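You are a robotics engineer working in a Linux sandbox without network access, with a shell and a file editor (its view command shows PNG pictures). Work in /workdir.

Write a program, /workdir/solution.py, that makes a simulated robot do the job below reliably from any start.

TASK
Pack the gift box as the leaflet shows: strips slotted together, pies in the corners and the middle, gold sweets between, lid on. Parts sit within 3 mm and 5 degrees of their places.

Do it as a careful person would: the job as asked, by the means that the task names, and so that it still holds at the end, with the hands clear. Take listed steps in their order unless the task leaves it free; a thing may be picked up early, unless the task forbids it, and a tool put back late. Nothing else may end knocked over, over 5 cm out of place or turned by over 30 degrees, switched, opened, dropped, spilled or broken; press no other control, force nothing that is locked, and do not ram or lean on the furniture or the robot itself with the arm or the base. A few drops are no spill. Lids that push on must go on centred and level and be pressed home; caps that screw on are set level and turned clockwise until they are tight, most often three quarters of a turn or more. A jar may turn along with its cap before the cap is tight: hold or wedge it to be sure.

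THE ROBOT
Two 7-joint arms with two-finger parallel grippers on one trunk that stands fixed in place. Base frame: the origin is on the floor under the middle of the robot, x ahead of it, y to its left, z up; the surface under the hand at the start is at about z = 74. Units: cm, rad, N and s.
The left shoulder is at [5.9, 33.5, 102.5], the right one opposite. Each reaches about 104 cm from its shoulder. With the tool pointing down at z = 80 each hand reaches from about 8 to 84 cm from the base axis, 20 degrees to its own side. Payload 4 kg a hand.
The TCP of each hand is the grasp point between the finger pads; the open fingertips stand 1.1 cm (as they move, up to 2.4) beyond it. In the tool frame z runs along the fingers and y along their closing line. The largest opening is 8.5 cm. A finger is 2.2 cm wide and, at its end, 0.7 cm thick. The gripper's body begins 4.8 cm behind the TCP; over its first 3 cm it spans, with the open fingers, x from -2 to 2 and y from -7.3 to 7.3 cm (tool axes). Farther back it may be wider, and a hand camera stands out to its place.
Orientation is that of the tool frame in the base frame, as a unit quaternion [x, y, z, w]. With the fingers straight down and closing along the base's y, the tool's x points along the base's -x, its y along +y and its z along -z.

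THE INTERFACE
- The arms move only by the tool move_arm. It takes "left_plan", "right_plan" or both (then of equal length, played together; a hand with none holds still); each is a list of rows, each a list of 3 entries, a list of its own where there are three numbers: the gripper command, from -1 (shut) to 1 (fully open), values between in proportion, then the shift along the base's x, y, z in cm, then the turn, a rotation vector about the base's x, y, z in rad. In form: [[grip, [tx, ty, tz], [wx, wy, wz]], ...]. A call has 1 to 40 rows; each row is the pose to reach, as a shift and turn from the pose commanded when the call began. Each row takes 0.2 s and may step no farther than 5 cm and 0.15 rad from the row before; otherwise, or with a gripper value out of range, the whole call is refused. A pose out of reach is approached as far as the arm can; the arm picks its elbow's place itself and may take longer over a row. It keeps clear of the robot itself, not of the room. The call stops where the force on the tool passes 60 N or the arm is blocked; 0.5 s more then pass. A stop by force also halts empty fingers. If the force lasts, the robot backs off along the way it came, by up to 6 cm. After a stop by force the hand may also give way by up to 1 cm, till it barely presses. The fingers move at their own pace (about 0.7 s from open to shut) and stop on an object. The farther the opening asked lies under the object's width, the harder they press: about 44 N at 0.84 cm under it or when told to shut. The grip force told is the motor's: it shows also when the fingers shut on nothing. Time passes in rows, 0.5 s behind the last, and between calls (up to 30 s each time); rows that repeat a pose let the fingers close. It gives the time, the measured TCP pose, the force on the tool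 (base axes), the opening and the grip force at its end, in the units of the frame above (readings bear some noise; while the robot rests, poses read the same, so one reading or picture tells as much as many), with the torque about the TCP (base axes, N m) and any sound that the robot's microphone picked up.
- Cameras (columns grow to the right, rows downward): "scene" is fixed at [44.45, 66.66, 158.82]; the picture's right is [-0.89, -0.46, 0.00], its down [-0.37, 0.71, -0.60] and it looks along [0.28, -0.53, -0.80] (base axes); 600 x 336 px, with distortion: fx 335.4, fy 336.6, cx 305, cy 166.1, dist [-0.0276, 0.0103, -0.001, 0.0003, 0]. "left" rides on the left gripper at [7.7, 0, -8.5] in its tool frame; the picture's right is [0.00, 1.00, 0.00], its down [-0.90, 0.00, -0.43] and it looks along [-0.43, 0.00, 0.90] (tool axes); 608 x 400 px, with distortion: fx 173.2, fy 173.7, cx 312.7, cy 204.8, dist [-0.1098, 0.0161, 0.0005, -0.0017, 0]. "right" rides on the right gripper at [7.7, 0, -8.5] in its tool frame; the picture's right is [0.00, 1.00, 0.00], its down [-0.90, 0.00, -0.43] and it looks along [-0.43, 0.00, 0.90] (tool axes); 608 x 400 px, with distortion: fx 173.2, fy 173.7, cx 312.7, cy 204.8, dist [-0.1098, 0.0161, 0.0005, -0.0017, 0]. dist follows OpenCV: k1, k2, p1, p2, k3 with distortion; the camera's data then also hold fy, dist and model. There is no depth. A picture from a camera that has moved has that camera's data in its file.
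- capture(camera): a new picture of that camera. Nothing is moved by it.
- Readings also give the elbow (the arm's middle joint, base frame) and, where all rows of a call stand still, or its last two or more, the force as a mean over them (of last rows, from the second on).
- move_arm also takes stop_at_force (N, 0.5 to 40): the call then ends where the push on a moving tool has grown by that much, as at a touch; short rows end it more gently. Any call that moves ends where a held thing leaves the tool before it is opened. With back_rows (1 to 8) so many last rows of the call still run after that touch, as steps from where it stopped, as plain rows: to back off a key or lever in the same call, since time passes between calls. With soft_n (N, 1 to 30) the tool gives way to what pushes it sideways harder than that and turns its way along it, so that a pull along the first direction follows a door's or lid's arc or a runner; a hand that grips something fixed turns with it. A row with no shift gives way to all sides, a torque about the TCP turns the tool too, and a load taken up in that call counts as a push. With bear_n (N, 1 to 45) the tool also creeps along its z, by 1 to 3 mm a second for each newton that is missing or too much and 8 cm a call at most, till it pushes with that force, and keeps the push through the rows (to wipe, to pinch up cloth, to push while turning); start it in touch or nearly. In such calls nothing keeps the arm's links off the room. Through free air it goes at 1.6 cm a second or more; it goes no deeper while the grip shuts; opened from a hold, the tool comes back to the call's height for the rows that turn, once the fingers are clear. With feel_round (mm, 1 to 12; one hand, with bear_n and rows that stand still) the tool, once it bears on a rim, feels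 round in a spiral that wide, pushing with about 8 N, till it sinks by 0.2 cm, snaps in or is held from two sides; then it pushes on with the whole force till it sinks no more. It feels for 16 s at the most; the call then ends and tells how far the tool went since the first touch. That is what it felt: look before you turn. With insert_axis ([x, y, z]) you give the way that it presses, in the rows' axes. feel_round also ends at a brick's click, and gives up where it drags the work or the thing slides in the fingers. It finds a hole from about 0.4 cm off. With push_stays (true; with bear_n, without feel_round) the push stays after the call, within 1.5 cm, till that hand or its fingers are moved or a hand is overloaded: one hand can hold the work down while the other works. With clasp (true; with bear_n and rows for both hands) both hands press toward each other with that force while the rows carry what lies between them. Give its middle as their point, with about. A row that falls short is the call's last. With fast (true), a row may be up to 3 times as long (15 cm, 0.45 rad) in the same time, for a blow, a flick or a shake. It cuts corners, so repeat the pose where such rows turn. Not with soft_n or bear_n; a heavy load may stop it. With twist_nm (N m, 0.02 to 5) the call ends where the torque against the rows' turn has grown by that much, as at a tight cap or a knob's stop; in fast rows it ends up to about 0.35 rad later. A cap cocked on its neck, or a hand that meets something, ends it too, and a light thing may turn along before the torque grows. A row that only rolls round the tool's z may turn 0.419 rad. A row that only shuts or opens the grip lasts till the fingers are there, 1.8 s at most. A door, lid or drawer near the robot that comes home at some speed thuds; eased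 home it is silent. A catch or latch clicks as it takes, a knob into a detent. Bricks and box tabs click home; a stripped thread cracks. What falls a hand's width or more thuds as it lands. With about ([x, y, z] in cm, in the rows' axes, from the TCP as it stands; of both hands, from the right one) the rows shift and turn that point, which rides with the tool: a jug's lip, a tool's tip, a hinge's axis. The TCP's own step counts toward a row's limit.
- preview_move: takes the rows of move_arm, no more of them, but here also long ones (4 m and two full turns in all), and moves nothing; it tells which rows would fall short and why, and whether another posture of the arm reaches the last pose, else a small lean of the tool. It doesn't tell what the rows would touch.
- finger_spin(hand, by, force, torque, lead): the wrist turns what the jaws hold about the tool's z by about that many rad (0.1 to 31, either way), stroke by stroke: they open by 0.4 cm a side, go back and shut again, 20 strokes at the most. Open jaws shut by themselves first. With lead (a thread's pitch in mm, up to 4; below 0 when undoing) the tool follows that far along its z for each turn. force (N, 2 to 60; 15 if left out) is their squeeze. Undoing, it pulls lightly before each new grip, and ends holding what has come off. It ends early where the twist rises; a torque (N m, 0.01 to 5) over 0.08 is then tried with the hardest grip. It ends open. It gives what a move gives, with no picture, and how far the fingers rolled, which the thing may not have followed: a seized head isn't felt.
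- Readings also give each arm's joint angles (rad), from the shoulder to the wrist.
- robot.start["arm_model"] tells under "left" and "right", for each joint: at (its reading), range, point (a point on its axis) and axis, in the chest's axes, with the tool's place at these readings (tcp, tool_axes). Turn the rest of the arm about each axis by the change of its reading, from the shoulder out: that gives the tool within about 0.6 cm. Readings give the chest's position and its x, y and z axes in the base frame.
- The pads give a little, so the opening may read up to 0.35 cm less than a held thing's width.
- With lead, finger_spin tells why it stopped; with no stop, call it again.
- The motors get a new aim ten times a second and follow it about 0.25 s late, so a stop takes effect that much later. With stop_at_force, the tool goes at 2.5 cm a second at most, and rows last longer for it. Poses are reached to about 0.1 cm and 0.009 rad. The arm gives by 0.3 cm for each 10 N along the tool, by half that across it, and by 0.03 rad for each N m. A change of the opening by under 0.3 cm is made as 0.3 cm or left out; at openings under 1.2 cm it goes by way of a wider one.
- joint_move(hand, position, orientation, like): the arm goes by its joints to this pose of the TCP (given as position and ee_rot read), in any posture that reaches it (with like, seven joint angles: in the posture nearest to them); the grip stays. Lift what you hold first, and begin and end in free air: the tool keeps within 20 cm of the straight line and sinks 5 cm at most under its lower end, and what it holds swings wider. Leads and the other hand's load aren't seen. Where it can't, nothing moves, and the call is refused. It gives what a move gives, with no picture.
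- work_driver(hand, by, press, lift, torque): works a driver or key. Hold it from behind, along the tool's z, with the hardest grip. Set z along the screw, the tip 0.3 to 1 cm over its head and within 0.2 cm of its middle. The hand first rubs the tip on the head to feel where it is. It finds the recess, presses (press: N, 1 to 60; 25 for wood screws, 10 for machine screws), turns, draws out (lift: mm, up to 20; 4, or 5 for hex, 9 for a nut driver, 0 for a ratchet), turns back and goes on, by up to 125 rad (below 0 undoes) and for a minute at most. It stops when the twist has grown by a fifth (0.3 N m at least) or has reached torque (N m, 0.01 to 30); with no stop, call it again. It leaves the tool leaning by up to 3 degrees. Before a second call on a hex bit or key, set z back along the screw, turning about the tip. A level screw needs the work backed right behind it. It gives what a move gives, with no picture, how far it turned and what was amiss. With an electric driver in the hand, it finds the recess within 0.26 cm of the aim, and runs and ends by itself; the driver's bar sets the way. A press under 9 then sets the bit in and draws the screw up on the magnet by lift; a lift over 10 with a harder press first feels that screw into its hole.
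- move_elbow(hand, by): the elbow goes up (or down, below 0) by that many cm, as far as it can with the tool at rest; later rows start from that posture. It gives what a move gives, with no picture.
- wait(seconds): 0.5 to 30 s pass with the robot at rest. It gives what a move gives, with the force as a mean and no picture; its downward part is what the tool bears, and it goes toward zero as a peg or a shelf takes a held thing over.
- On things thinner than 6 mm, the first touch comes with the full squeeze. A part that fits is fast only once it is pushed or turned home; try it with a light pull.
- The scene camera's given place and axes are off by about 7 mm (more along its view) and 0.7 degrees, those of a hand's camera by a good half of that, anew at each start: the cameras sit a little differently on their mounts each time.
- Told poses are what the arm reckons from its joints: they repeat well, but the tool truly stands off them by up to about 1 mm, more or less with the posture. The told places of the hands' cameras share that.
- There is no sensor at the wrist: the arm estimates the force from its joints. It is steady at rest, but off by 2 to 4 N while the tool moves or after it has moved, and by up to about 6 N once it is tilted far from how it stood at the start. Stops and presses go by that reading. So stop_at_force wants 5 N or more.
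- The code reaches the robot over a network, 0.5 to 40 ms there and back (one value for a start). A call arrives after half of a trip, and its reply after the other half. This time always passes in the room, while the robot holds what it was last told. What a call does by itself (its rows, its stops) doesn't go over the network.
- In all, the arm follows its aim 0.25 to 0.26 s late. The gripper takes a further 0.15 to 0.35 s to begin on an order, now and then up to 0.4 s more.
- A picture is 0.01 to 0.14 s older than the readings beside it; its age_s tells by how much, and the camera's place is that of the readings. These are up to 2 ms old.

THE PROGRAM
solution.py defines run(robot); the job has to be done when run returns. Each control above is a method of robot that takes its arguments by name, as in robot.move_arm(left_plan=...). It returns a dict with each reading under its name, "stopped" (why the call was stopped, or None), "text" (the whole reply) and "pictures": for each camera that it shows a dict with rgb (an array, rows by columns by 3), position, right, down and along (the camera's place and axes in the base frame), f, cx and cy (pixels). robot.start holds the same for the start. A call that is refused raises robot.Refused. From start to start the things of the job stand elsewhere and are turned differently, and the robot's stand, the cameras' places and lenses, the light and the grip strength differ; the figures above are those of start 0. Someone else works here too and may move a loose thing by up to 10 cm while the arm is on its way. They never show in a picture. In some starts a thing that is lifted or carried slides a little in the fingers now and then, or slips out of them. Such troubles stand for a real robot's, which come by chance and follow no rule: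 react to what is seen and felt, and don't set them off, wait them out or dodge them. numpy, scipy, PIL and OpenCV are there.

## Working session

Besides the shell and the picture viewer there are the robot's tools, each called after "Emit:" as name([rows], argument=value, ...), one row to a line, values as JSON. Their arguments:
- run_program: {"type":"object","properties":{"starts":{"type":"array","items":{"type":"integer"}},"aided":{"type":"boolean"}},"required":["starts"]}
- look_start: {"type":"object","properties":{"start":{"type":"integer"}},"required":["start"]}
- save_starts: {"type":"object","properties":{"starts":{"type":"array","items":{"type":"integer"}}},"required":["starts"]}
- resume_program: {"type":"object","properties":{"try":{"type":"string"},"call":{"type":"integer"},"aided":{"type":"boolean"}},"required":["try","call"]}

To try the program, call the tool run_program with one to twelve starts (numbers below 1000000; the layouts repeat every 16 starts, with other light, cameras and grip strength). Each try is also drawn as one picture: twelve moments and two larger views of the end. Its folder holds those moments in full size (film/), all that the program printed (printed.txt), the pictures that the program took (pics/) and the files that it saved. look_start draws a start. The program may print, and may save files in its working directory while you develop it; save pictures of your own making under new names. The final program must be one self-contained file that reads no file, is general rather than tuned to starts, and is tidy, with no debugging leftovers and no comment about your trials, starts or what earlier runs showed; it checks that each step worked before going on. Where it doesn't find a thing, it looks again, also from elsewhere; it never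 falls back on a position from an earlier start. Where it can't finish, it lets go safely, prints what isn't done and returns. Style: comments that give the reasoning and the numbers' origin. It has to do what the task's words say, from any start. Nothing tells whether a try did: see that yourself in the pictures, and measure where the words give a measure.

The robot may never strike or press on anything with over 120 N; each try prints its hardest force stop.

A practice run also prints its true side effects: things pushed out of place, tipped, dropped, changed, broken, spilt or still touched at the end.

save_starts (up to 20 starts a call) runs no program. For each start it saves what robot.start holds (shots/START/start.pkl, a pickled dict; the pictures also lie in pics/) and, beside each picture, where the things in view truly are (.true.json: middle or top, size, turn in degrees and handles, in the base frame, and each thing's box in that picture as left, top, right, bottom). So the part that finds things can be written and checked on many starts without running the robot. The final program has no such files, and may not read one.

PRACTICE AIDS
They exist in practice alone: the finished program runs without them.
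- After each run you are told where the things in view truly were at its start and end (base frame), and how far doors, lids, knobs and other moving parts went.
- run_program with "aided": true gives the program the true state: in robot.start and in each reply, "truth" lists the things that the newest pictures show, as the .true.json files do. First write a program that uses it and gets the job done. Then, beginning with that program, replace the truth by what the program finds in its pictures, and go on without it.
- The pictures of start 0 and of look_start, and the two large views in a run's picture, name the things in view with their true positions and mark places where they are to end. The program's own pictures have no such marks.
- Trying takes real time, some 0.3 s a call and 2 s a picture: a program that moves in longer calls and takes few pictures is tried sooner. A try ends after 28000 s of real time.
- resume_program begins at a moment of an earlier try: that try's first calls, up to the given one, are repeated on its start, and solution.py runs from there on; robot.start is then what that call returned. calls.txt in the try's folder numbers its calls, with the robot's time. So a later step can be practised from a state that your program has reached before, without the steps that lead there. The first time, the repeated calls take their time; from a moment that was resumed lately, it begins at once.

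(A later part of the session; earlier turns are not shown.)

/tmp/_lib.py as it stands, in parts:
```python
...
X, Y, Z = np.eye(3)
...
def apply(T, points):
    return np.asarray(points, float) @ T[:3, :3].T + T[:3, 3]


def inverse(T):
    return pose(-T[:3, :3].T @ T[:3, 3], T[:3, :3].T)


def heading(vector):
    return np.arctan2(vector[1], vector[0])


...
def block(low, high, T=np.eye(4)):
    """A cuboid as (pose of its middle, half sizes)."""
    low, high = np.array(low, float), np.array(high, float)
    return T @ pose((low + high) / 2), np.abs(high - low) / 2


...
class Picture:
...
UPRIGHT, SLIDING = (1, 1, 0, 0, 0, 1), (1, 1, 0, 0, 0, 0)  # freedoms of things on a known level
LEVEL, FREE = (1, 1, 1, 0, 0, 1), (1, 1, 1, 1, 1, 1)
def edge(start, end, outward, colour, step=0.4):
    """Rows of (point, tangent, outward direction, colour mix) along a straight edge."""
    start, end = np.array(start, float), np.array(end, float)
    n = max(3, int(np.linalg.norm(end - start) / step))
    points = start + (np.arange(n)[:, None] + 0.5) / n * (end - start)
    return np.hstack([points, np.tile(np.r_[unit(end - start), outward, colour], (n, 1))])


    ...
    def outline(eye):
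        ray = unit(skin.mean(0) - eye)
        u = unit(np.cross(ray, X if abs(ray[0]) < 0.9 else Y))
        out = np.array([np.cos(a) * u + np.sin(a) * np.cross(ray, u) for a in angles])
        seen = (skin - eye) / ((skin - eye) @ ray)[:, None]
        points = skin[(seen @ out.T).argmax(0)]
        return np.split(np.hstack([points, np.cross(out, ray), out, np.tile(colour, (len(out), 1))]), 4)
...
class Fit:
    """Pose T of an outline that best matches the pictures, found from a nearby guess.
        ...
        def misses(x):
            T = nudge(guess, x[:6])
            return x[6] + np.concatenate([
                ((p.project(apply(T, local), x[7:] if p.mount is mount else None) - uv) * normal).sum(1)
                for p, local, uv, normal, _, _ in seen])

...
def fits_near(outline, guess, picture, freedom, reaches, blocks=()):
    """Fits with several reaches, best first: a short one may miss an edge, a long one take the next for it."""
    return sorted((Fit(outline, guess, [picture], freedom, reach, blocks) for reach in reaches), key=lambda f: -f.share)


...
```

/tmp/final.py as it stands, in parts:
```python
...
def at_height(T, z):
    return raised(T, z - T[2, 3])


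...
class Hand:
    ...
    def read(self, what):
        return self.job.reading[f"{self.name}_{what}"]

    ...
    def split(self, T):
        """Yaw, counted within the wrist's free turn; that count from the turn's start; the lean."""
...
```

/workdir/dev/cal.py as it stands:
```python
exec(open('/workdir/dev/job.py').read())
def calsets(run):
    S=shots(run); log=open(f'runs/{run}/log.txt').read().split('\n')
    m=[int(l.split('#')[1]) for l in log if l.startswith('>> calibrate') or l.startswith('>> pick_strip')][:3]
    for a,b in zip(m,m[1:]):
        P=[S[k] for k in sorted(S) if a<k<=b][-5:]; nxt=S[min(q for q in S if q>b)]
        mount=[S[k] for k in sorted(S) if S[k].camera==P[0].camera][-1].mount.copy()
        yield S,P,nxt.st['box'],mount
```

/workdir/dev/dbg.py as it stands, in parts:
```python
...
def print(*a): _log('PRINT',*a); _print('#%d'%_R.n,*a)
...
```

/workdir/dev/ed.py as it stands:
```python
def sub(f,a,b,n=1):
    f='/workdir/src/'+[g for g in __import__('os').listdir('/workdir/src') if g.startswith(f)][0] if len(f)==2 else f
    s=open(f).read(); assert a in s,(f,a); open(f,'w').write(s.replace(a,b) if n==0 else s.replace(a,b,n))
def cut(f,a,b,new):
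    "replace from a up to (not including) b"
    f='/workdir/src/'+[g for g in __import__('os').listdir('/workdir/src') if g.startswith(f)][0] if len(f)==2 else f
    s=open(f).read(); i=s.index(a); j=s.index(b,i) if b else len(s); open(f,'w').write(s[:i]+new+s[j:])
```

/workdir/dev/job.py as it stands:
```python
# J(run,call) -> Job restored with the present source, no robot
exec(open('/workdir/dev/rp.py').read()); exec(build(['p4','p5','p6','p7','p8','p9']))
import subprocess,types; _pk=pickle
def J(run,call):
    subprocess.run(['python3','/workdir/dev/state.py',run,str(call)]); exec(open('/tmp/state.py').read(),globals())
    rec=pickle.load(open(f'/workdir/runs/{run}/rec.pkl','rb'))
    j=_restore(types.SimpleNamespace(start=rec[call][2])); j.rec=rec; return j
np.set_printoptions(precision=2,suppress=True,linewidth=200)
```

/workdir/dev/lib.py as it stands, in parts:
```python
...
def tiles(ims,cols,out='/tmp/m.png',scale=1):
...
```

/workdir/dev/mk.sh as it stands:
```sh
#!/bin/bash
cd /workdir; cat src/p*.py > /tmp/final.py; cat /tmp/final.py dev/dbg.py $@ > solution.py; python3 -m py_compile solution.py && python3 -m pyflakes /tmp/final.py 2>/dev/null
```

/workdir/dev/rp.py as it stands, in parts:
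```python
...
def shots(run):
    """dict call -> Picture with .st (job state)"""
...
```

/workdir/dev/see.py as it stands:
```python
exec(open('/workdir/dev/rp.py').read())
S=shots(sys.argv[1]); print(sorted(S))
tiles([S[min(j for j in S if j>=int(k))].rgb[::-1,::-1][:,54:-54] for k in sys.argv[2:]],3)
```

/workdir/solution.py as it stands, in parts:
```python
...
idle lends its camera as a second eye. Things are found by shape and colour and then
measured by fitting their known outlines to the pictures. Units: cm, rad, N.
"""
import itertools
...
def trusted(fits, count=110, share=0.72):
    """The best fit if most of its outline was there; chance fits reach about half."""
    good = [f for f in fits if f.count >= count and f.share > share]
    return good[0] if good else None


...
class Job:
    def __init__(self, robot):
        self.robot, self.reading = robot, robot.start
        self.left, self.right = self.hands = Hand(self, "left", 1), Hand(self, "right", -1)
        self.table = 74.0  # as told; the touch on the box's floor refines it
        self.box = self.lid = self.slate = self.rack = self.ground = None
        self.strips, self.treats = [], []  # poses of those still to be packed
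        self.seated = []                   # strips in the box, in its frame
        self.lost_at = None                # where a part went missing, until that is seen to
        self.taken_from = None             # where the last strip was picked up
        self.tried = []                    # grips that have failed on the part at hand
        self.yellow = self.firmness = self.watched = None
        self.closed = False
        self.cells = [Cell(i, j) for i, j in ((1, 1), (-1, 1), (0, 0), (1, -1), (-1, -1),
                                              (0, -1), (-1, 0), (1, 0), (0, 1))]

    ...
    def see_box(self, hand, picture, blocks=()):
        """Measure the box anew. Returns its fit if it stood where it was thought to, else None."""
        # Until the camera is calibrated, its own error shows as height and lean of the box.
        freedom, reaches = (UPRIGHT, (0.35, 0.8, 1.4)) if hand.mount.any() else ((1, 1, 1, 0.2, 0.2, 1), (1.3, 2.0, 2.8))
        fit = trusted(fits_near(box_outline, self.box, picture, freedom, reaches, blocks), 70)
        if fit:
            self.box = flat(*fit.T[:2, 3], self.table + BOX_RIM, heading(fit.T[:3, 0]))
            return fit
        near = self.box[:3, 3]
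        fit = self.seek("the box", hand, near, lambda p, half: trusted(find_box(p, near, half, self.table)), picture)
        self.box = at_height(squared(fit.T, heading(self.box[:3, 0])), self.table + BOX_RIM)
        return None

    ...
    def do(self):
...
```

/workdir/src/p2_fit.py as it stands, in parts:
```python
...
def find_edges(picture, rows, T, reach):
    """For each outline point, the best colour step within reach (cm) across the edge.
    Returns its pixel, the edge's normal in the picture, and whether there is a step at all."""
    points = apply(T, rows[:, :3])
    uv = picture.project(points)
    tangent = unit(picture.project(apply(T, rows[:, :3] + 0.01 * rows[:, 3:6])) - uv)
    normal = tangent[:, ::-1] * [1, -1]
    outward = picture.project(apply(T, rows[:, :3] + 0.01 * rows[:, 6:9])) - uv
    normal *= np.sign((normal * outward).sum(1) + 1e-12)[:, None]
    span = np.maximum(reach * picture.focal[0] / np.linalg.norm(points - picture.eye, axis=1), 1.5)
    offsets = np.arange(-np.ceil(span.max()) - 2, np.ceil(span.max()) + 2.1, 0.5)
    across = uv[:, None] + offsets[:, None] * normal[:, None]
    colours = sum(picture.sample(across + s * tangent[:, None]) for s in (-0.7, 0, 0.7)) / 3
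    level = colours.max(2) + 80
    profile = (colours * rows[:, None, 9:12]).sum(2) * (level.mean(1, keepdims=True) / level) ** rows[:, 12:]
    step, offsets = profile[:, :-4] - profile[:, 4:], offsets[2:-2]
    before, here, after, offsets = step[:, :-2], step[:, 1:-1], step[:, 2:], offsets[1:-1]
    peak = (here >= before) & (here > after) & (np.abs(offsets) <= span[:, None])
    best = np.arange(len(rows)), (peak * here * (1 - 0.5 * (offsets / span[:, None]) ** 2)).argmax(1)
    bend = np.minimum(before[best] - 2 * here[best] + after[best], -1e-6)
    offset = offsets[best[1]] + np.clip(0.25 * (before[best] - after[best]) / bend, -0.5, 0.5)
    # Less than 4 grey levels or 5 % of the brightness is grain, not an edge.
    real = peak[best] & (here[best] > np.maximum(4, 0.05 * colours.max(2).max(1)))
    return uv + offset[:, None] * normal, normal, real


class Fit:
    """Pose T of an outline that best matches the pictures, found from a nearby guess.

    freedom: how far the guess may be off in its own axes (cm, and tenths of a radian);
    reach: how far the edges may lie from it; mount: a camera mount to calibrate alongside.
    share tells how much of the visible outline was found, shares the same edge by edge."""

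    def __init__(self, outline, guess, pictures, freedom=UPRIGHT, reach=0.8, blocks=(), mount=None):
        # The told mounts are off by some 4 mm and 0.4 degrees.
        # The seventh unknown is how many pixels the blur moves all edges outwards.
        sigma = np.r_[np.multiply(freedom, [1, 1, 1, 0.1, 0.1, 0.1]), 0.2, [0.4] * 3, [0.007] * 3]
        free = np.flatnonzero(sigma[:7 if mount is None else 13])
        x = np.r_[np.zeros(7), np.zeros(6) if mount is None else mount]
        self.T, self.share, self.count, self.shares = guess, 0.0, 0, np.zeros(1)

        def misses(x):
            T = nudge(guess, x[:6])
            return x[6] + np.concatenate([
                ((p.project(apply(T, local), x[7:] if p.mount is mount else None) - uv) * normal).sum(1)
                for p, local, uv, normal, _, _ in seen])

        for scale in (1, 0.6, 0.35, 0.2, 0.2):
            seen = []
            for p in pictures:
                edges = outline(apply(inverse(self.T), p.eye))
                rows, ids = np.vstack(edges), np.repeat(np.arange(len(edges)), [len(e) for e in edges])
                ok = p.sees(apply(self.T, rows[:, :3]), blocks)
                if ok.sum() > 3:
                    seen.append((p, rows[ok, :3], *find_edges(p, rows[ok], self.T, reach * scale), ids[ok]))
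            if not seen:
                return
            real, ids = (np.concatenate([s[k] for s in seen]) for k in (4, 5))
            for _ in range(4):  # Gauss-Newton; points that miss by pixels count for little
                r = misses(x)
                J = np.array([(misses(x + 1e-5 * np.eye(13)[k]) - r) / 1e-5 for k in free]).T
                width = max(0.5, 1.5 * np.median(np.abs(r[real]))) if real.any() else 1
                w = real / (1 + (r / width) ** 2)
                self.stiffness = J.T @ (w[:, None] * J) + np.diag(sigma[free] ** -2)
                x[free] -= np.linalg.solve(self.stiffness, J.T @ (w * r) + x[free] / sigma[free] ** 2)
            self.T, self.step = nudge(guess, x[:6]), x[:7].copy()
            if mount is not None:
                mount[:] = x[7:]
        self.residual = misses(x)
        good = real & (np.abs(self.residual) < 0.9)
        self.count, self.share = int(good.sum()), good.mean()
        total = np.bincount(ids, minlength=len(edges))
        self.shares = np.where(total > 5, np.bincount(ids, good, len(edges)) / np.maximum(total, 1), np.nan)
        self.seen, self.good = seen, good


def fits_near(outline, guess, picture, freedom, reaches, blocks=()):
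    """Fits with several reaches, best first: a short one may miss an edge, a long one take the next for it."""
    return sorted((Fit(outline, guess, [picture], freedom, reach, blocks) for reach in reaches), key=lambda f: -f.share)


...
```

```bash
cd /workdir && cat > /tmp/a.py <<'EOF'
exec(open('/workdir/dev/cal.py').read())
for run in sorted(glob.glob('runs/041*')):
    run=run[5:]; s=run[9:].ljust(4); Y=[]
    for S,P,T,m0 in calsets(run):
        s+=' %s rim %.2f'%(P[0].camera[0],T[2,3]); ys=[]
        for fr,G in ((UPRIGHT,T),(LEVEL,T),(UPRIGHT,at_height(T,78.2))):
            m=m0.copy()
            for p in P: p.mount=m
            f=Fit(box_outline,G,P,fr,.8,mount=m); ys.append(np.degrees(heading(f.T[:3,0])))
            if fr==LEVEL: s+=' free %.2f rms %.2f'%(f.T[2,3],np.sqrt(np.mean(f.residual[f.good]**2)))
        Y.append(ys)
    tb=[t for t in P[0].truth if 'wooden' in t['name']]
    print(s,'R-L',np.subtract(*Y),'L-true',(Y[1][0]-tb[0]['yaw']+45)%90-45 if tb else '')
EOF
python3 /tmp/a.py | cut -c1-150; python3 dev/see.py 041_start87 $(grep -B1 "FIT see_box wooden n10[789]" runs/041_start87/log.txt | grep capture | head -1 | tr -dc 0-9) | tail -c 100;  cat > /tmp/b.py <<'EOF'
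exec(open('/workdir/dev/cal.py').read())
S=shots('041_start87'); p=S[int(sys.argv[1])]
f=Fit(box_outline,p.st['box'],[p],UPRIGHT,.5); print(f.shares)
im=cv2.resize(p.rgb.astype(np.uint8),None,fx=2,fy=2,interpolation=cv2.INTER_CUBIC)
for uv,g,r in zip(f.seen[0][2],f.good,f.seen[0][4]): cv2.circle(im,tuple((uv*2+.5).astype(int).tolist()),2,(0,255,0) if g else (255,0,0) if r else (0,0,255),-1)
tiles([im],1,scale=.8)
EOF
python3 /tmp/b.py $(grep -B1 "FIT see_box wooden n10[789]" runs/041_start87/log.txt | grep capture | head -1 | tr -dc 0-9)
```

```text
100  r rim 78.16 free 78.20 rms 0.16 l rim 78.16 free 78.21 rms 0.18 R-L [-0.27 -0.26 -0.26] L-true -0.31764486825960603
101  r rim 78.11 free 78.14 rms 0.24 l rim 78.11 free 78.14 rms 0.19 R-L [-0.58 -0.58 -0.58] L-true 0.05875723624490092
102  r rim 78.11 free 78.11 rms 0.19 l rim 78.11 free 78.22 rms 0.15 R-L [-0.28 -0.23 -0.25] L-true 0.6208901043175103
87   r rim 78.22 free 78.21 rms 0.23 l rim 78.22 free 78.20 rms 0.19 R-L [ 0.02  0.   -0.  ] L-true -0.35587842865740527
91   r rim 78.10 free 78.19 rms 0.31 l rim 78.10 free 78.15 rms 0.15 R-L [1.38 1.28 1.29] L-true -0.5568992940030455
93   r rim 78.15 free 78.16 rms 0.21 l rim 78.15 free 78.28 rms 0.25 R-L [-0.65 -0.6  -0.65] L-true 0.8724255135007866
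94   r rim 78.18 free 78.20 rms 0.13 l rim 78.18 free 78.20 rms 0.13 R-L [-0.1  -0.11 -0.11] L-true 
95   r rim 78.21 free 78.30 rms 0.17 l rim 78.21 free 78.21 rms 0.18 R-L [-0.25 -0.31 -0.26] L-true 
96   r rim 78.14 free 78.19 rms 0.15 l rim 78.14 free 78.15 rms 0.18 R-L [-0.5  -0.53 -0.51] L-true 
97   r rim 78.16 free 78.14 rms 0.19 l rim 78.16 free 78.23 rms 0.19 R-L [0.22 0.26 0.19] L-true -0.1220701110577238
98   r rim 78.14 free 78.18 rms 0.15 l rim 78.14 free 78.22 rms 0.16 R-L [0.07 0.1  0.08] L-true 0.590224639822253
99   r rim 78.01 free 78.05 rms 0.15 l rim 78.01 free 78.25 rms 0.18 R-L [0.26 0.24 0.06] L-true -0.0922379924797383
411, 421, 429, 437, 441, 445, 455, 463, 471, 475, 480, 482, 487, 495, 498, 500, 503, 511, 514, 517]
[0.74 1.   0.   1.   0.69 0.64 0.77 1.  ]
```

View /tmp/m.png

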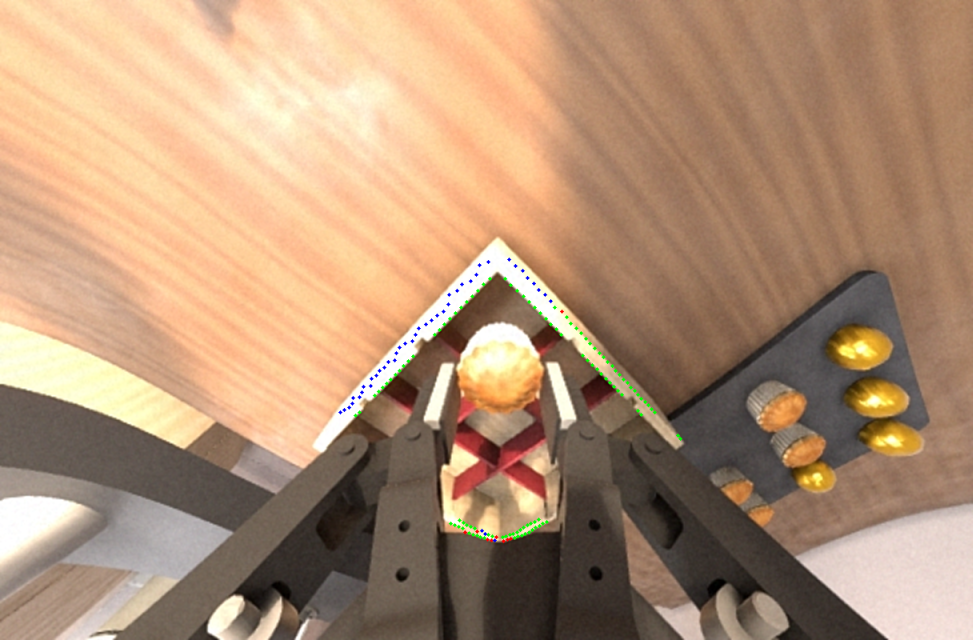

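```bash
cd /workdir && cat > /tmp/e.py <<'EOF'
exec(open('dev/ed.py').read())
sub('p2','''    Returns its pixel, the edge's normal in the picture, and whether there is a step at all."""''','''    Returns its pixel, the edge's normal in the picture, whether there is a step at all,
    and whether the picture is burnt out there, so that none could show."""''')
sub('p2','''    return uv + offset[:, None] * normal, normal, real''','''    burnt = colours[:, 3:-3][:, np.abs(offsets) <= 1, :2].min((1, 2)) > 238
    return uv + offset[:, None] * normal, normal, real, burnt''')
sub('p2','for p, local, uv, normal, _, _ in seen]','for p, local, uv, normal, *_ in seen]')
sub('p2','real, ids = (np.concatenate([s[k] for s in seen]) for k in (4, 5))','real, burnt = (np.concatenate([s[k] for s in seen]) for k in (4, 5))')
sub('p2','''                edges = outline(apply(inverse(self.T), p.eye))
                rows, ids = np.vstack(edges), np.repeat(np.arange(len(edges)), [len(e) for e in edges])
''','''                rows = np.vstack(outline(apply(inverse(self.T), p.eye)))
''')
sub('p2','reach * scale), ids[ok]))','reach * scale)))')
sub('p2','''        self.T, self.share, self.count, self.shares = guess, 0.0, 0, np.zeros(1)''','''        self.T, self.share, self.count = guess, 0.0, 0''')
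sub('p2','''    share tells how much of the visible outline was found, shares the same edge by edge."""''','''    count tells how many points of the outline were found, share what part of the visible ones."""''')
sub('p2','self.stiffness = J.T','stiffness = J.T'); sub('p2','solve(self.stiffness','solve(stiffness')
cut('p2','        self.residual = misses(x)','def fits_near','''        good = real & (np.abs(misses(x)) < 0.9)
        self.count, self.share = good.sum(), good.sum() / max((good | ~burnt).sum(), 1)
        self.seen, self.good, self.residual = seen, good, misses(x)  # DEV


''')
EOF
python3 /tmp/e.py; grep -n "shares\|stiffness\|\.seen\|\.good\|residual" src/*.py | cut -c1-120; cat > /tmp/a.py <<'EOF'
exec(open('/workdir/dev/cal.py').read())
out=[]
for run in sorted(glob.glob('runs/041*')+glob.glob('runs/030_start5[45]')+glob.glob('runs/036_start71')+glob.glob('runs/030_start47'))[int(sys.argv[1])::2]:
    run=run[5:]; log=open(f'runs/{run}/log.txt').read().split('\n'); S=shots(run); ph=''
    for l in log:
        if l.startswith('>>'): ph=l.split()[1]
        if 'capture' in l and ph in('place_treat','place_strip','centre_treat','take_stock'):
            p=S[int(l.split('#')[1].split()[0])]
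            bl=[block([-2.2,-2,.5],[2.2,2,3.3],p.st['tool'])]*(ph=='place_treat')+[block([-8.7,-.3,1],[8.7,.3,3.6],p.st['tool'])]*(ph=='place_strip')
            f=fits_near(box_outline,p.st['box'],p,UPRIGHT,(.35,.8),bl)[0]; out.append((round(f.share,2),round(f.good.mean(),2),int(f.count),run,p.i,ph))
out.sort(); print(len(out),'min count',min(o[2] for o in out)); [print(*o) for o in out[:7]]
EOF
export OMP_NUM_THREADS=1 OPENBLAS_NUM_THREADS=1; (timeout 560 python3 /tmp/a.py 0 > /tmp/o0 2>&1 &  timeout 560 python3 /tmp/a.py 1 > /tmp/o1 2>&1; wait); cat /tmp/o0 /tmp/o1
```

```text
src/p2_fit.py:144:                stiffness = J.T @ (w[:, None] * J) + np.diag(sigma[free] ** -2)
src/p2_fit.py:145:                x[free] -= np.linalg.solve(stiffness, J.T @ (w * r) + x[free] / sigma[free] ** 2)
src/p2_fit.py:151:        self.seen, self.good, self.residual = seen, good, misses(x)  # DEV
216 min count 46
0.43 0.43 46 041_start91 343 place_treat
0.62 0.62 184 041_start91 390 take_stock
0.64 0.61 181 041_start91 352 take_stock
0.75 0.7 73 030_start55 139 place_treat
0.79 0.71 114 030_start47 149 place_treat
0.8 0.8 152 030_start55 208 place_treat
0.8 0.8 156 041_start91 407 place_treat
Traceback (most recent call last):
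  File "/tmp/a.py", line 8, in <module>
    p=S[int(l.split('#')[1].split()[0])]
      ~^^^^^^^^^^^^^^^^^^^^^^^^^^^^^^^^^
KeyError: 251
```

```bash
cd /workdir && sed -i "s/if 'capture' in l and ph/if 'capture' in l and int(l.split('#')[1].split()[0]) in S and ph/" /tmp/a.py; OMP_NUM_THREADS=1 python3 /tmp/a.py 1; grep -l "#251 capture" runs/041*/log.txt runs/030*/log.txt runs/036_start71/log.txt; grep -A3 "#139 capture" runs/030_start55/log.txt | cut -c1-150; python3 dev/see.py 030_start55 139 208 >/dev/null
```

```text
211 min count 5
0.16 0.16 5 041_start99 354 place_treat
0.77 0.77 121 041_start101 158 place_treat
0.79 0.79 96 036_start71 195 place_treat
0.8 0.8 121 041_start97 226 place_treat
0.8 0.8 123 041_start101 253 place_treat
0.8 0.8 169 041_start87 98 place_strip
0.81 0.81 91 036_start71 165 place_treat
runs/041_start91/log.txt
runs/041_start98/log.txt
runs/030_start44/log.txt
runs/030_start48/log.txt
runs/030_start51/log.txt
runs/036_start71/log.txt
   #139 capture right
  INHAND little pie [0.64,-0.01,2.02] tilt 0 turn -88.0
   #140 wait
>> seek #140
```

View /tmp/m.png

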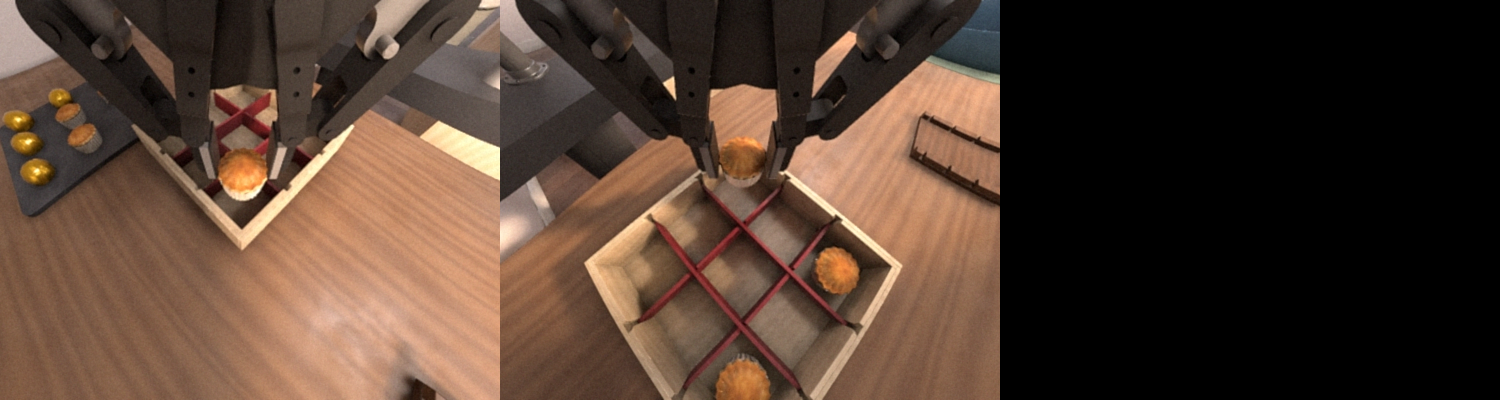

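```bash
cd /workdir && cat > /tmp/e.py <<'EOF'
exec(open('dev/ed.py').read())
sub('p5','''        fit = trusted(fits_near(box_outline, self.box, picture, freedom, reaches, blocks), 70)
        if fit:
''','''        # Some views show little of the rim; right after a search for the box, that little will do.
        count, share = (45, 0.55) if self.box_sought else (70, 0.72)
        fit = trusted(fits_near(box_outline, self.box, picture, freedom, reaches, blocks), count, share)
        self.box_sought = not fit
        if fit:
''')
sub('p5','        self.closed = False','        self.box_sought = self.closed = False')
sub('p0','''measured by fitting their known outlines to the pictures. Units: cm, rad, N.
''','''measured by fitting their known outlines to the pictures. Each step is checked by sight
or touch; a part that was moved or has slipped is looked for and taken up again.
Units: cm, rad, N.
''')
EOF
python3 /tmp/e.py; cat > dev/final.sh <<'EOF'
#!/bin/bash
cd /workdir; cat src/p*.py | grep -v '# DEV' > solution.py; python3 -m py_compile solution.py; python3 -m pyflakes solution.py; wc -l solution.py
EOF
chmod +x dev/final.sh; dev/final.sh; awk 'length>125' solution.py | wc -l; python3 - <<'EOF'
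import ast,re
s=open('/workdir/solution.py').read(); t=ast.parse(s)
names=[n.name for n in ast.walk(t) if isinstance(n,(ast.FunctionDef,ast.ClassDef))]+[n.id for b in t.body if isinstance(b,ast.Assign) for x in b.targets for n in ast.walk(x) if isinstance(n,ast.Name)]+[n.attr for n in ast.walk(t) if isinstance(n,ast.Attribute) and isinstance(n.ctx,ast.Store)]
print([n for n in set(names) if len(re.findall(r'\b'+n+r'\b',s))<2])
EOF
grep -n -B12 -A22 "PRINT the lid" runs/041_start97/log.txt | grep -v wait | cut -c1-150; dev/mk.sh
```

```text
1920 solution.py
12
[]
597->> pick_lid #378
598-   #379 t506 l 1 [0.,0.,0.52] -> [59.59,1.54,85.45] w6.50/6.53 g0.0 F [0.8,-0.7,-2.3] j7 1.20 e [33, 14, 128] 
599-   #380 t509 l 13 [18.21,22.07,0.] -> [77.76,23.64,85.39] w6.50/6.53 g0.1 F [0.4,-0.4,-2.] j7 0.14 e [44, 25, 119] 
600-   #381 t510 l 2 [0.02,-0.,-3.08] -> [77.81,23.6,82.34] w6.50/6.53 g0.2 F [0.3,-1.9,-1.3] j7 0.15 e [44, 24, 118] 
602-   #383 capture left
603-  FIT pick_lid lid n230 s1.00 [78.01,23.81,74.96] step [-0.01,0.23,0.,0.,0.,0.06,0.1] TRUE-est [-0.01,0.09,0.04] tilt 0 
604-   #384 t512 l 2 [0.11,0.21,-1.99] -> [77.94,23.8,80.41] w6.50/6.53 g0.1 F [0.5,-2.,-2.5] j7 0.15 e [45, 24, 117] 
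605-   #385 t514 l 7 [-0.,-0.,-2.51] -> [77.93,23.84,77.9] w6.50/6.53 g0.0 F [0.4,-0.7,-1.] j7 0.16 e [45, 24, 116] 
606-   #386 t516 l 1 [0.,0.,0.] -> [77.93,23.85,77.91] w0.00/2.99 g25.5 F [0.4,-0.7,-0.9] j7 0.16 e [45, 24, 116] 
607->> place_lid #386
608-   #387 t517 l 5 [0.,0.,6.15] -> [77.92,23.84,83.86] w0.00/0.00 g21.0 F [-0.9,-2.,-0.4] j7 0.15 e [44, 24, 118] stopped in row 5 (left hand): the 
609:PRINT the lid: it has slipped out of the fingers
610->> close_box #387
611->> seek #387
612-   #388 t518 l 2 [0.,0.,1.6] -> [77.92,23.85,85.51] w8.50/8.53 g0.0 F [-0.2,-2.5,-1.1] j7 0.14 e [44, 25, 119] 
613-   #389 t524 l 21 [1.7,1.76,2.49] -> [79.62,25.6,87.85] w8.50/8.48 g0.0 F [-0.6,-1.5,-1.] j7 2.69 e [43, 29, 122] 
614-   #390 t524 l 1 [0.,0.,0.03] -> [79.62,25.59,87.86] w8.50/8.48 g0.0 F [-0.7,-1.5,-0.9] j7 2.69 e [43, 29, 122] 
616-   #392 capture left
617-   #393 t527 l 3 [-0.4,0.93,0.03] -> [79.26,26.48,87.9] w8.50/8.53 g0.1 F [0.2,-1.5,-1.3] j7 2.44 e [43, 29, 123] 
619-   #395 capture left
620-   #396 t532 l 14 [-4.56,0.62,0.02] -> [74.74,27.08,87.95] w8.50/8.48 g0.1 F [0.,-1.,-1.2] j7 0.99 e [41, 26, 124] 
622-   #398 capture left
623-  FIT see_lid lid n512 s1.00 [78.13,23.83,75.11] step [-0.,0.01,0.02,0.15,0.11,-0.03,-0.19] TRUE-est [-0.03,0.07,-0.01] tilt 0 
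624->> pick_lid #398
625-   #399 t535 l 7 [3.36,-3.28,-2.5] -> [78.01,23.85,85.49] w6.50/6.47 g0.1 F [0.,-0.6,-1.8] j7 0.14 e [44, 25, 119] 
626-   #400 t536 l 2 [0.01,-0.,-2.96] -> [78.09,23.83,82.56] w6.50/6.47 g0.1 F [0.3,-2.6,-1.4] j7 0.17 e [44, 24, 118] 
628-   #402 capture left
629-  FIT pick_lid lid n227 s1.00 [78.14,23.86,75.11] step [0.03,0.,0.,0.,0.,-0.04,-0.23] TRUE-est [-0.04,0.04,-0.01] tilt 0 
630-   #403 t538 l 2 [0.,0.03,-2.01] -> [78.07,23.87,80.52] w6.50/6.47 g0.1 F [-0.4,-0.8,-2.9] j7 0.18 e [44, 24, 117] 
631-   #404 t540 l 7 [-0.,-0.,-2.5] -> [78.03,23.88,78.03] w6.50/6.47 g0.1 F [-0.5,-1.5,-1.7] j7 0.19 e [45, 23, 116] 
python3.13: No module named pyflakes
```

```bash
cd /workdir && sed -i 's/ python3 -m pyflakes solution.py;//' dev/final.sh && dev/final.sh && grep -c "DEV\|truth\|open(" solution.py; cp solution.py dev/final_042.py
```

```text
1920 solution.py
0
```

Emit:
run_program(starts=[103,104,105,106,107,108,109,110,111,112,113,114])

```text
start 103: the program ran to its end; ended at 617 s after 439 calls; force stops 0; side effects: none; picture: runs/042_start103/film.png
truly, at the start (base frame, cm): wooden gift box middle [75.3, 5.2, 76.1], turned -98.0 degrees; slotted card strip middle [67.7, 32.0, 75.7], turned -90.0 degrees; slotted card strip middle [71.3, 32.0, 75.7], turned -90.0 degrees; slotted card strip middle [74.9, 32.0, 75.7], turned -90.0 degrees; slotted card strip middle [78.5, 32.0, 75.7], turned -90.0 degrees; little pie middle [62.3, -16.0, 76.2], turned -96.0 degrees; foil wrapped sweet middle [67.9, -31.0, 76.1], turned -59.0 degrees; little pie middle [61.5, -23.1, 76.2], turned -22.0 degrees; foil wrapped sweet middle [76.6, -17.5, 76.1], turned 15.0 degrees; little pie middle [60.8, -30.3, 76.2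], turned 52.0 degrees; foil wrapped sweet middle [75.9, -24.7, 76.1], turned 89.0 degrees; little pie middle [69.5, -16.7, 76.2], turned 126.0 degrees; foil wrapped sweet middle [75.1, -31.8, 76.1], turned 163.0 degrees; little pie middle [68.7, -23.9, 76.2], turned -160.0 degrees; gift box lid middle [102.7, 24.4, 75.5], turned -128.0 degrees; strip rest middle [73.1, 32.0, 74.7], turned -90.0 degrees
truly, at the end (base frame, cm): wooden gift box middle [56.8, 1.9, 76.1], turned -98.0 degrees; gift box lid middle [56.8, 1.8, 79.1], turned 172.0 degrees; slate board middle [68.7, -23.9, 74.4], turned -96.0 degrees; strip rest middle [73.3, 32.1, 74.7], turned -90.0 degrees
The box is packed and closed.

start 104: the program ran to its end; ended at 596 s after 441 calls; force stops 0; side effects: none; picture: runs/042_start104/film.png
truly, at the start (base frame, cm): wooden gift box middle [57.3, 5.0, 76.1], turned -97.0 degrees; slotted card strip middle [46.8, 29.4, 75.7], turned -80.0 degrees; slotted card strip middle [50.4, 30.0, 75.7], turned -80.0 degrees; slotted card strip middle [53.9, 30.7, 75.7], turned -80.0 degrees; slotted card strip middle [57.4, 31.3, 75.7], turned -80.0 degrees; little pie middle [50.0, -21.8, 76.2], turned -62.0 degrees; foil wrapped sweet middle [63.2, -31.0, 76.1], turned -25.0 degrees; little pie middle [53.4, -28.1, 76.2], turned 12.0 degrees; foil wrapped sweet middle [62.7, -14.9, 76.1], turned 49.0 degrees; little pie middle [56.9, -34.5, 76.2], turned 86.0 degrees; foil wrapped sweet middle [66.1, -21.3, 76.1], turned 123.0 degrees; little pie middle [56.3, -18.4, 76.2], turned 160.0 degrees; foil wrapped sweet middle [69.5, -27.6, 76.1], turned -163.0 degrees; little pie middle [59.8, -24.7, 76.2], turned -126.0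 degrees; gift box lid middle [80.1, 29.9, 75.5], turned -90.0 degrees; strip rest middle [52.1, 30.4, 74.7], turned -80.0 degrees
truly, at the end (base frame, cm): wooden gift box middle [53.4, 5.1, 76.1], turned -97.0 degrees; gift box lid middle [53.3, 5.1, 79.1], turned 173.0 degrees; strip rest middle [52.1, 30.4, 74.7], turned -80.0 degrees; slate board middle [59.8, -24.7, 74.4], turned -62.0 degrees
a pie: the pie is no longer where it was
The box is packed and closed.

start 105: the program ran to its end; ended at 586 s after 430 calls; force stops 0; side effects: none; picture: runs/042_start105/film.png
truly, at the start (base frame, cm): wooden gift box middle [59.1, 19.6, 76.1], turned -96.0 degrees; slotted card strip middle [45.5, 41.1, 75.7], turned -67.0 degrees; slotted card strip middle [48.8, 42.5, 75.7], turned -67.0 degrees; slotted card strip middle [52.1, 43.9, 75.7], turned -67.0 degrees; slotted card strip middle [55.4, 45.4, 75.7], turned -67.0 degrees; little pie middle [41.6, -10.9, 76.2], turned -48.0 degrees; foil wrapped sweet middle [56.6, -16.9, 76.1], turned -11.0 degrees; little pie middle [46.4, -16.3, 76.2], turned 26.0 degrees; foil wrapped sweet middle [52.4, -1.3, 76.1], turned 63.0 degrees; little pie middle [51.2, -21.7, 76.2], turned 100.0 degrees; foil wrapped sweet middle [57.2, -6.7, 76.1], turned 137.0 degrees; little pie middle [47.0, -6.1, 76.2], turned 174.0 degrees; foil wrapped sweet middle [61.9, -12.1, 76.1], turned -149.0 degrees; little pie middle [51.8, -11.5, 76.2], turned -112.0 degrees; gift box lid middle [71.5, 45.0, 75.5], turned -96.0 degrees; slate board middle [51.8, -11.5, 74.4], turned -48.0 degrees
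truly, at the end (base frame, cm): wooden gift box middle [42.4, 16.8, 76.1], turned -96.0 degrees; gift box lid middle [42.5, 16.7, 79.1], turned 84.0 degrees; strip rest middle [50.5, 43.2, 74.7], turned -66.0 degrees; slate board middle [51.8, -11.5, 74.4], turned -48.0 degrees
The box is packed and closed.

start 106: the program ran to its end; ended at 573 s after 435 calls; force stops 0; side effects: none; picture: runs/042_start106/film.png
truly, at the start (base frame, cm): wooden gift box middle [69.6, 2.3, 76.1], turned -106.0 degrees; slotted card strip middle [56.5, 24.3, 75.7], turned -85.0 degrees; slotted card strip middle [60.1, 24.6, 75.7], turned -85.0 degrees; slotted card strip middle [63.7, 24.9, 75.7], turned -85.0 degrees; slotted card strip middle [67.2, 25.2, 75.7], turned -85.0 degrees; little pie middle [51.3, -20.2, 76.2], turned -69.0 degrees; foil wrapped sweet middle [63.2, -31.1, 76.1], turned -32.0 degrees; little pie middle [53.9, -27.0, 76.2], turned 5.0 degrees; foil wrapped sweet middle [64.8, -15.1, 76.1], turned 42.0 degrees; little pie middle [56.4, -33.7, 76.2], turned 79.0 degrees; foil wrapped sweet middle [67.3, -21.8, 76.1], turned 116.0 degrees; little pie middle [58.1, -17.7, 76.2], turned 153.0 degrees; foil wrapped sweet middle [69.9, -28.6, 76.1], turned -170.0 degrees; little pie middle [60.6, -24.4, 76.2], turned -133.0 degrees; gift box lid middle [87.8, 39.5, 75.5], turned 101.0 degrees; slate board middle [60.6, -24.4, 74.4], turned -69.0 degrees
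truly, at the end (base frame, cm): wooden gift box middle [55.3, 2.9, 76.1], turned -107.0 degrees; gift box lid middle [55.3, 2.9, 79.1], turned -17.0 degrees; slate board middle [60.6, -24.4, 74.4], turned -69.0 degrees; strip rest middle [61.8, 24.7, 74.7], turned -85.0 degrees
The box is packed and closed.

start 107: the program ran to its end; ended at 589 s after 437 calls; force stops 0; side effects: none; picture: runs/042_start107/film.png
truly, at the start (base frame, cm): wooden gift box middle [64.8, -3.2, 76.1], turned -71.0 degrees; slotted card strip middle [57.3, 22.2, 75.7], turned -89.0 degrees; slotted card strip middle [60.9, 22.2, 75.7], turned -89.0 degrees; slotted card strip middle [64.5, 22.3, 75.7], turned -89.0 degrees; slotted card strip middle [68.1, 22.4, 75.7], turned -89.0 degrees; little pie middle [63.8, -26.9, 76.2], turned -99.0 degrees; foil wrapped sweet middle [68.6, -42.2, 76.1], turned -62.0 degrees; little pie middle [62.6, -34.0, 76.2], turned -25.0 degrees; foil wrapped sweet middle [78.0, -29.2, 76.1], turned 12.0 degrees; little pie middle [61.5, -41.1, 76.2], turned 49.0 degrees; foil wrapped sweet middle [76.8, -36.3, 76.1], turned 86.0 degrees; little pie middle [70.9, -28.0, 76.2], turned 123.0 degrees; foil wrapped sweet middle [75.7, -43.4, 76.1], turned 160.0 degrees; little pie middle [69.7, -35.1, 76.2], turned -163.0 degrees; gift box lid middle [82.5, 26.1, 75.5], turned -83.0 degrees; slate board middle [69.7, -35.1, 74.4], turned -99.0 degrees
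truly, at the end (base frame, cm): wooden gift box middle [59.6, -2.8, 76.1], turned -71.0 degrees; gift box lid middle [59.7, -2.9, 79.1], turned 109.0 degrees; strip rest middle [62.7, 22.3, 74.7], turned -88.0 degrees; slate board middle [69.7, -35.1, 74.4], turned -99.0 degrees
The box is packed and closed.

start 108: the program ran to its end; ended at 701 s after 505 calls; force stops 0; side effects: none; picture: runs/042_start108/film.png
truly, at the start (base frame, cm): wooden gift box middle [76.6, 13.0, 76.1], turned -87.0 degrees; slotted card strip middle [52.7, 34.2, 75.7], turned -78.0 degrees; slotted card strip middle [56.2, 35.0, 75.7], turned -78.0 degrees; slotted card strip middle [59.7, 35.7, 75.7], turned -78.0 degrees; slotted card strip middle [63.2, 36.5, 75.7], turned -78.0 degrees; little pie middle [56.0, -6.1, 76.2], turned -98.0 degrees; foil wrapped sweet middle [61.1, -21.3, 76.1], turned -61.0 degrees; little pie middle [55.0, -13.2, 76.2], turned -24.0 degrees; foil wrapped sweet middle [70.2, -8.1, 76.1], turned 13.0 degrees; little pie middle [53.9, -20.3, 76.2], turned 50.0 degrees; foil wrapped sweet middle [69.2, -15.2, 76.1], turned 87.0 degrees; little pie middle [63.1, -7.1, 76.2], turned 124.0 degrees; foil wrapped sweet middle [68.2, -22.4, 76.1], turned 161.0 degrees; little pie middle [62.1, -14.2, 76.2], turned -162.0 degrees; gift box lid middle [82.8, 42.3, 75.5], turned -119.0 degrees; strip rest middle [57.9, 35.3, 74.7], turned -78.0 degrees
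truly, at the end (base frame, cm): wooden gift box middle [50.0, 8.5, 76.1], turned -85.0 degrees; gift box lid middle [50.0, 8.5, 79.1], turned 95.0 degrees; strip rest middle [57.8, 35.4, 74.7], turned -76.0 degrees; slate board middle [62.1, -14.2, 74.4], turned -98.0 degrees
a sweet: it has slipped out of the fingers
The box is packed and closed.

start 109: the program ran to its end; ended at 607 s after 429 calls; force stops 0; side effects: none; picture: runs/042_start109/film.png
truly, at the start (base frame, cm): wooden gift box middle [65.8, 13.5, 76.1], turned -88.0 degrees; slotted card strip middle [55.8, 37.3, 75.7], turned -92.0 degrees; slotted card strip middle [59.4, 37.2, 75.7], turned -92.0 degrees; slotted card strip middle [63.0, 37.0, 75.7], turned -92.0 degrees; slotted card strip middle [66.6, 36.9, 75.7], turned -92.0 degrees; little pie middle [61.8, -6.9, 76.2], turned -94.0 degrees; foil wrapped sweet middle [67.9, -21.8, 76.1], turned -57.0 degrees; little pie middle [61.3, -14.1, 76.2], turned -20.0 degrees; foil wrapped sweet middle [76.1, -7.9, 76.1], turned 17.0 degrees; little pie middle [60.8, -21.3, 76.2], turned 54.0 degrees; foil wrapped sweet middle [75.6, -15.1, 76.1], turned 91.0 degrees; little pie middle [68.9, -7.4, 76.2], turned 128.0 degrees; foil wrapped sweet middle [75.1, -22.3, 76.1], turned 165.0 degrees; little pie middle [68.4, -14.6, 76.2], turned -158.0 degrees; gift box lid middle [87.2, 39.4, 75.5], turned -168.0 degrees; strip rest middle [61.2, 37.1, 74.7], turned -92.0 degrees
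truly, at the end (base frame, cm): wooden gift box middle [50.8, 9.4, 76.1], turned -88.0 degrees; gift box lid middle [50.9, 9.5, 79.1], turned 92.0 degrees; strip rest middle [61.0, 37.1, 74.7], turned -93.0 degrees; slate board middle [68.4, -14.6, 74.4], turned -94.0 degrees
The box is packed and closed.

start 110: the program ran to its end; ended at 599 s after 443 calls; force stops 0; side effects: none; picture: runs/042_start110/film.png
truly, at the start (base frame, cm): 
truly, at the end (base frame, cm): wooden gift box middle [54.4, 3.5, 76.1], turned -88.0 degrees; gift box lid middle [54.4, 3.5, 79.1], turned -178.0 degrees; strip rest middle [67.1, 31.8, 74.7], turned -59.0 degrees; slate board middle [68.4, -20.2, 74.4], turned -77.0 degrees
a pie: the pie is no longer where it was
The box is packed and closed.

start 111: the program ran to its end; ended at 600 s after 450 calls; force stops 0; side effects: none; picture: runs/042_start111/film.png
truly, at the start (base frame, cm): 
truly, at the end (base frame, cm): wooden gift box middle [48.7, 11.3, 76.1], turned -66.0 degrees; gift box lid middle [48.7, 11.3, 79.1], turned 114.0 degrees; strip rest middle [55.8, 38.7, 74.7], turned -73.0 degrees; slate board middle [58.4, -11.8, 74.4], turned -70.0 degrees
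The box is packed and closed.

start 112: the program ran to its end; ended at 623 s after 442 calls; force stops 0; side effects: none; picture: runs/042_start112/film.png
truly, at the start (base frame, cm): 
truly, at the end (base frame, cm): wooden gift box middle [49.2, 10.0, 76.1], turned -90.0 degrees; gift box lid middle [49.2, 10.0, 79.1], turned -180.0 degrees; strip rest middle [65.5, 37.1, 74.7], turned -115.0 degrees; slate board middle [70.0, -12.3, 74.4], turned -88.0 degrees
The box is packed and closed.

start 113: the program ran to its end; ended at 552 s after 421 calls; force stops 0; side effects: none; picture: runs/042_start113/film.png
truly, at the start (base frame, cm): wooden gift box middle [59.3, -2.4, 76.1], turned -93.0 degrees; slotted card strip middle [50.3, 20.2, 75.7], turned -99.0 degrees; slotted card strip middle [53.8, 19.6, 75.7], turned -99.0 degrees; slotted card strip middle [57.4, 19.1, 75.7], turned -99.0 degrees; slotted card strip middle [61.0, 18.5, 75.7], turned -99.0 degrees; little pie middle [53.3, -24.4, 76.2], turned -84.0 degrees; foil wrapped sweet middle [61.9, -38.0, 76.1], turned -47.0 degrees; little pie middle [54.0, -31.6, 76.2], turned -10.0 degrees; foil wrapped sweet middle [67.6, -23.0, 76.1], turned 27.0 degrees; little pie middle [54.7, -38.7, 76.2], turned 64.0 degrees; foil wrapped sweet middle [68.3, -30.1, 76.1], turned 101.0 degrees; little pie middle [60.5, -23.7, 76.2], turned 138.0 degrees; foil wrapped sweet middle [69.1, -37.3, 76.1], turned 175.0 degrees; little pie middle [61.2, -30.9, 76.2], turned -148.0 degrees; gift box lid middle [78.0, 23.9, 75.5], turned -120.0 degrees; slate board middle [61.2, -30.9, 74.4], turned -84.0 degrees
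truly, at the end (base frame, cm): wooden gift box middle [59.4, -2.5, 76.1], turned -93.0 degrees; gift box lid middle [59.4, -2.5, 79.1], turned 87.0 degrees; strip rest middle [55.6, 19.3, 74.7], turned -99.0 degrees; slate board middle [61.2, -30.9, 74.4], turned -84.0 degrees
a pie: the pie is no longer where it was
The box is packed and closed.

start 114: the program ran to its end; ended at 613 s after 456 calls; force stops 0; side effects: none; picture: runs/042_start114/film.png
truly, at the start (base frame, cm): wooden gift box middle [58.6, 1.3, 76.1], turned -113.0 degrees; slotted card strip middle [49.3, 31.5, 75.7], turned -119.0 degrees; slotted card strip middle [52.4, 29.8, 75.7], turned -119.0 degrees; slotted card strip middle [55.6, 28.0, 75.7], turned -119.0 degrees; slotted card strip middle [58.7, 26.3, 75.7], turned -119.0 degrees; little pie middle [56.1, -18.3, 76.2], turned -86.0 degrees; foil wrapped sweet middle [64.3, -32.2, 76.1], turned -49.0 degrees; little pie middle [56.6, -25.5, 76.2], turned -12.0 degrees; foil wrapped sweet middle [70.4, -17.3, 76.1], turned 25.0 degrees; little pie middle [57.1, -32.7, 76.2], turned 62.0 degrees; foil wrapped sweet middle [70.9, -24.5, 76.1], turned 99.0 degrees; little pie middle [63.3, -17.8, 76.2], turned 136.0 degrees; foil wrapped sweet middle [71.5, -31.7, 76.1], turned 173.0 degrees; little pie middle [63.8, -25.0, 76.2], turned -150.0 degrees; gift box lid middle [80.0, 30.0, 75.5], turned 72.0 degrees; strip rest middle [54.0, 28.9, 74.7], turned -119.0 degrees
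truly, at the end (base frame, cm): wooden gift box middle [56.7, 1.5, 76.1], turned -112.0 degrees; gift box lid middle [56.7, 1.5, 79.1], turned -22.0 degrees; strip rest middle [54.0, 28.9, 74.7], turned -119.0 degrees; slate board middle [63.8, -25.0, 74.4], turned -86.0 degrees
a strip: it has slipped out of the fingers
The box is packed and closed.
```

```bash
cd /workdir && ls runs/042_start103; ls runs/042_start103/pics | tail -22 | tr '\n' ' '; f=$(ls runs/042_start103/pics/*.json | tail -1); cat $f | tr -d ' \n' | cut -c1-600
```

```text
calls.txt
film
film.png
pics
printed.txt
solution.py
436_right.json 436_right.png 440_right.json 440_right.png 446_left.json 446_left.png 448_right.json 448_right.png 452_left.json 452_left.png 460_right.json 460_right.png 462_left.json 462_left.png 465_left.json 465_left.png 474_left.json 474_left.png 477_left.json 477_left.png 480_left.json 480_left.png {"position":[57.58,-1.81,96.48],"right":[-0.9745,-0.2245,-0.0],"down":[-0.2031,0.8814,0.4265],"along":[-0.0958,0.4157,-0.9044],"f":173.2,"cx":312.7,"cy":204.8,"fy":173.7,"dist":[-0.1098,0.0161,0.0005,-0.0017,0],"model":"radial","age_s":0.045}
```

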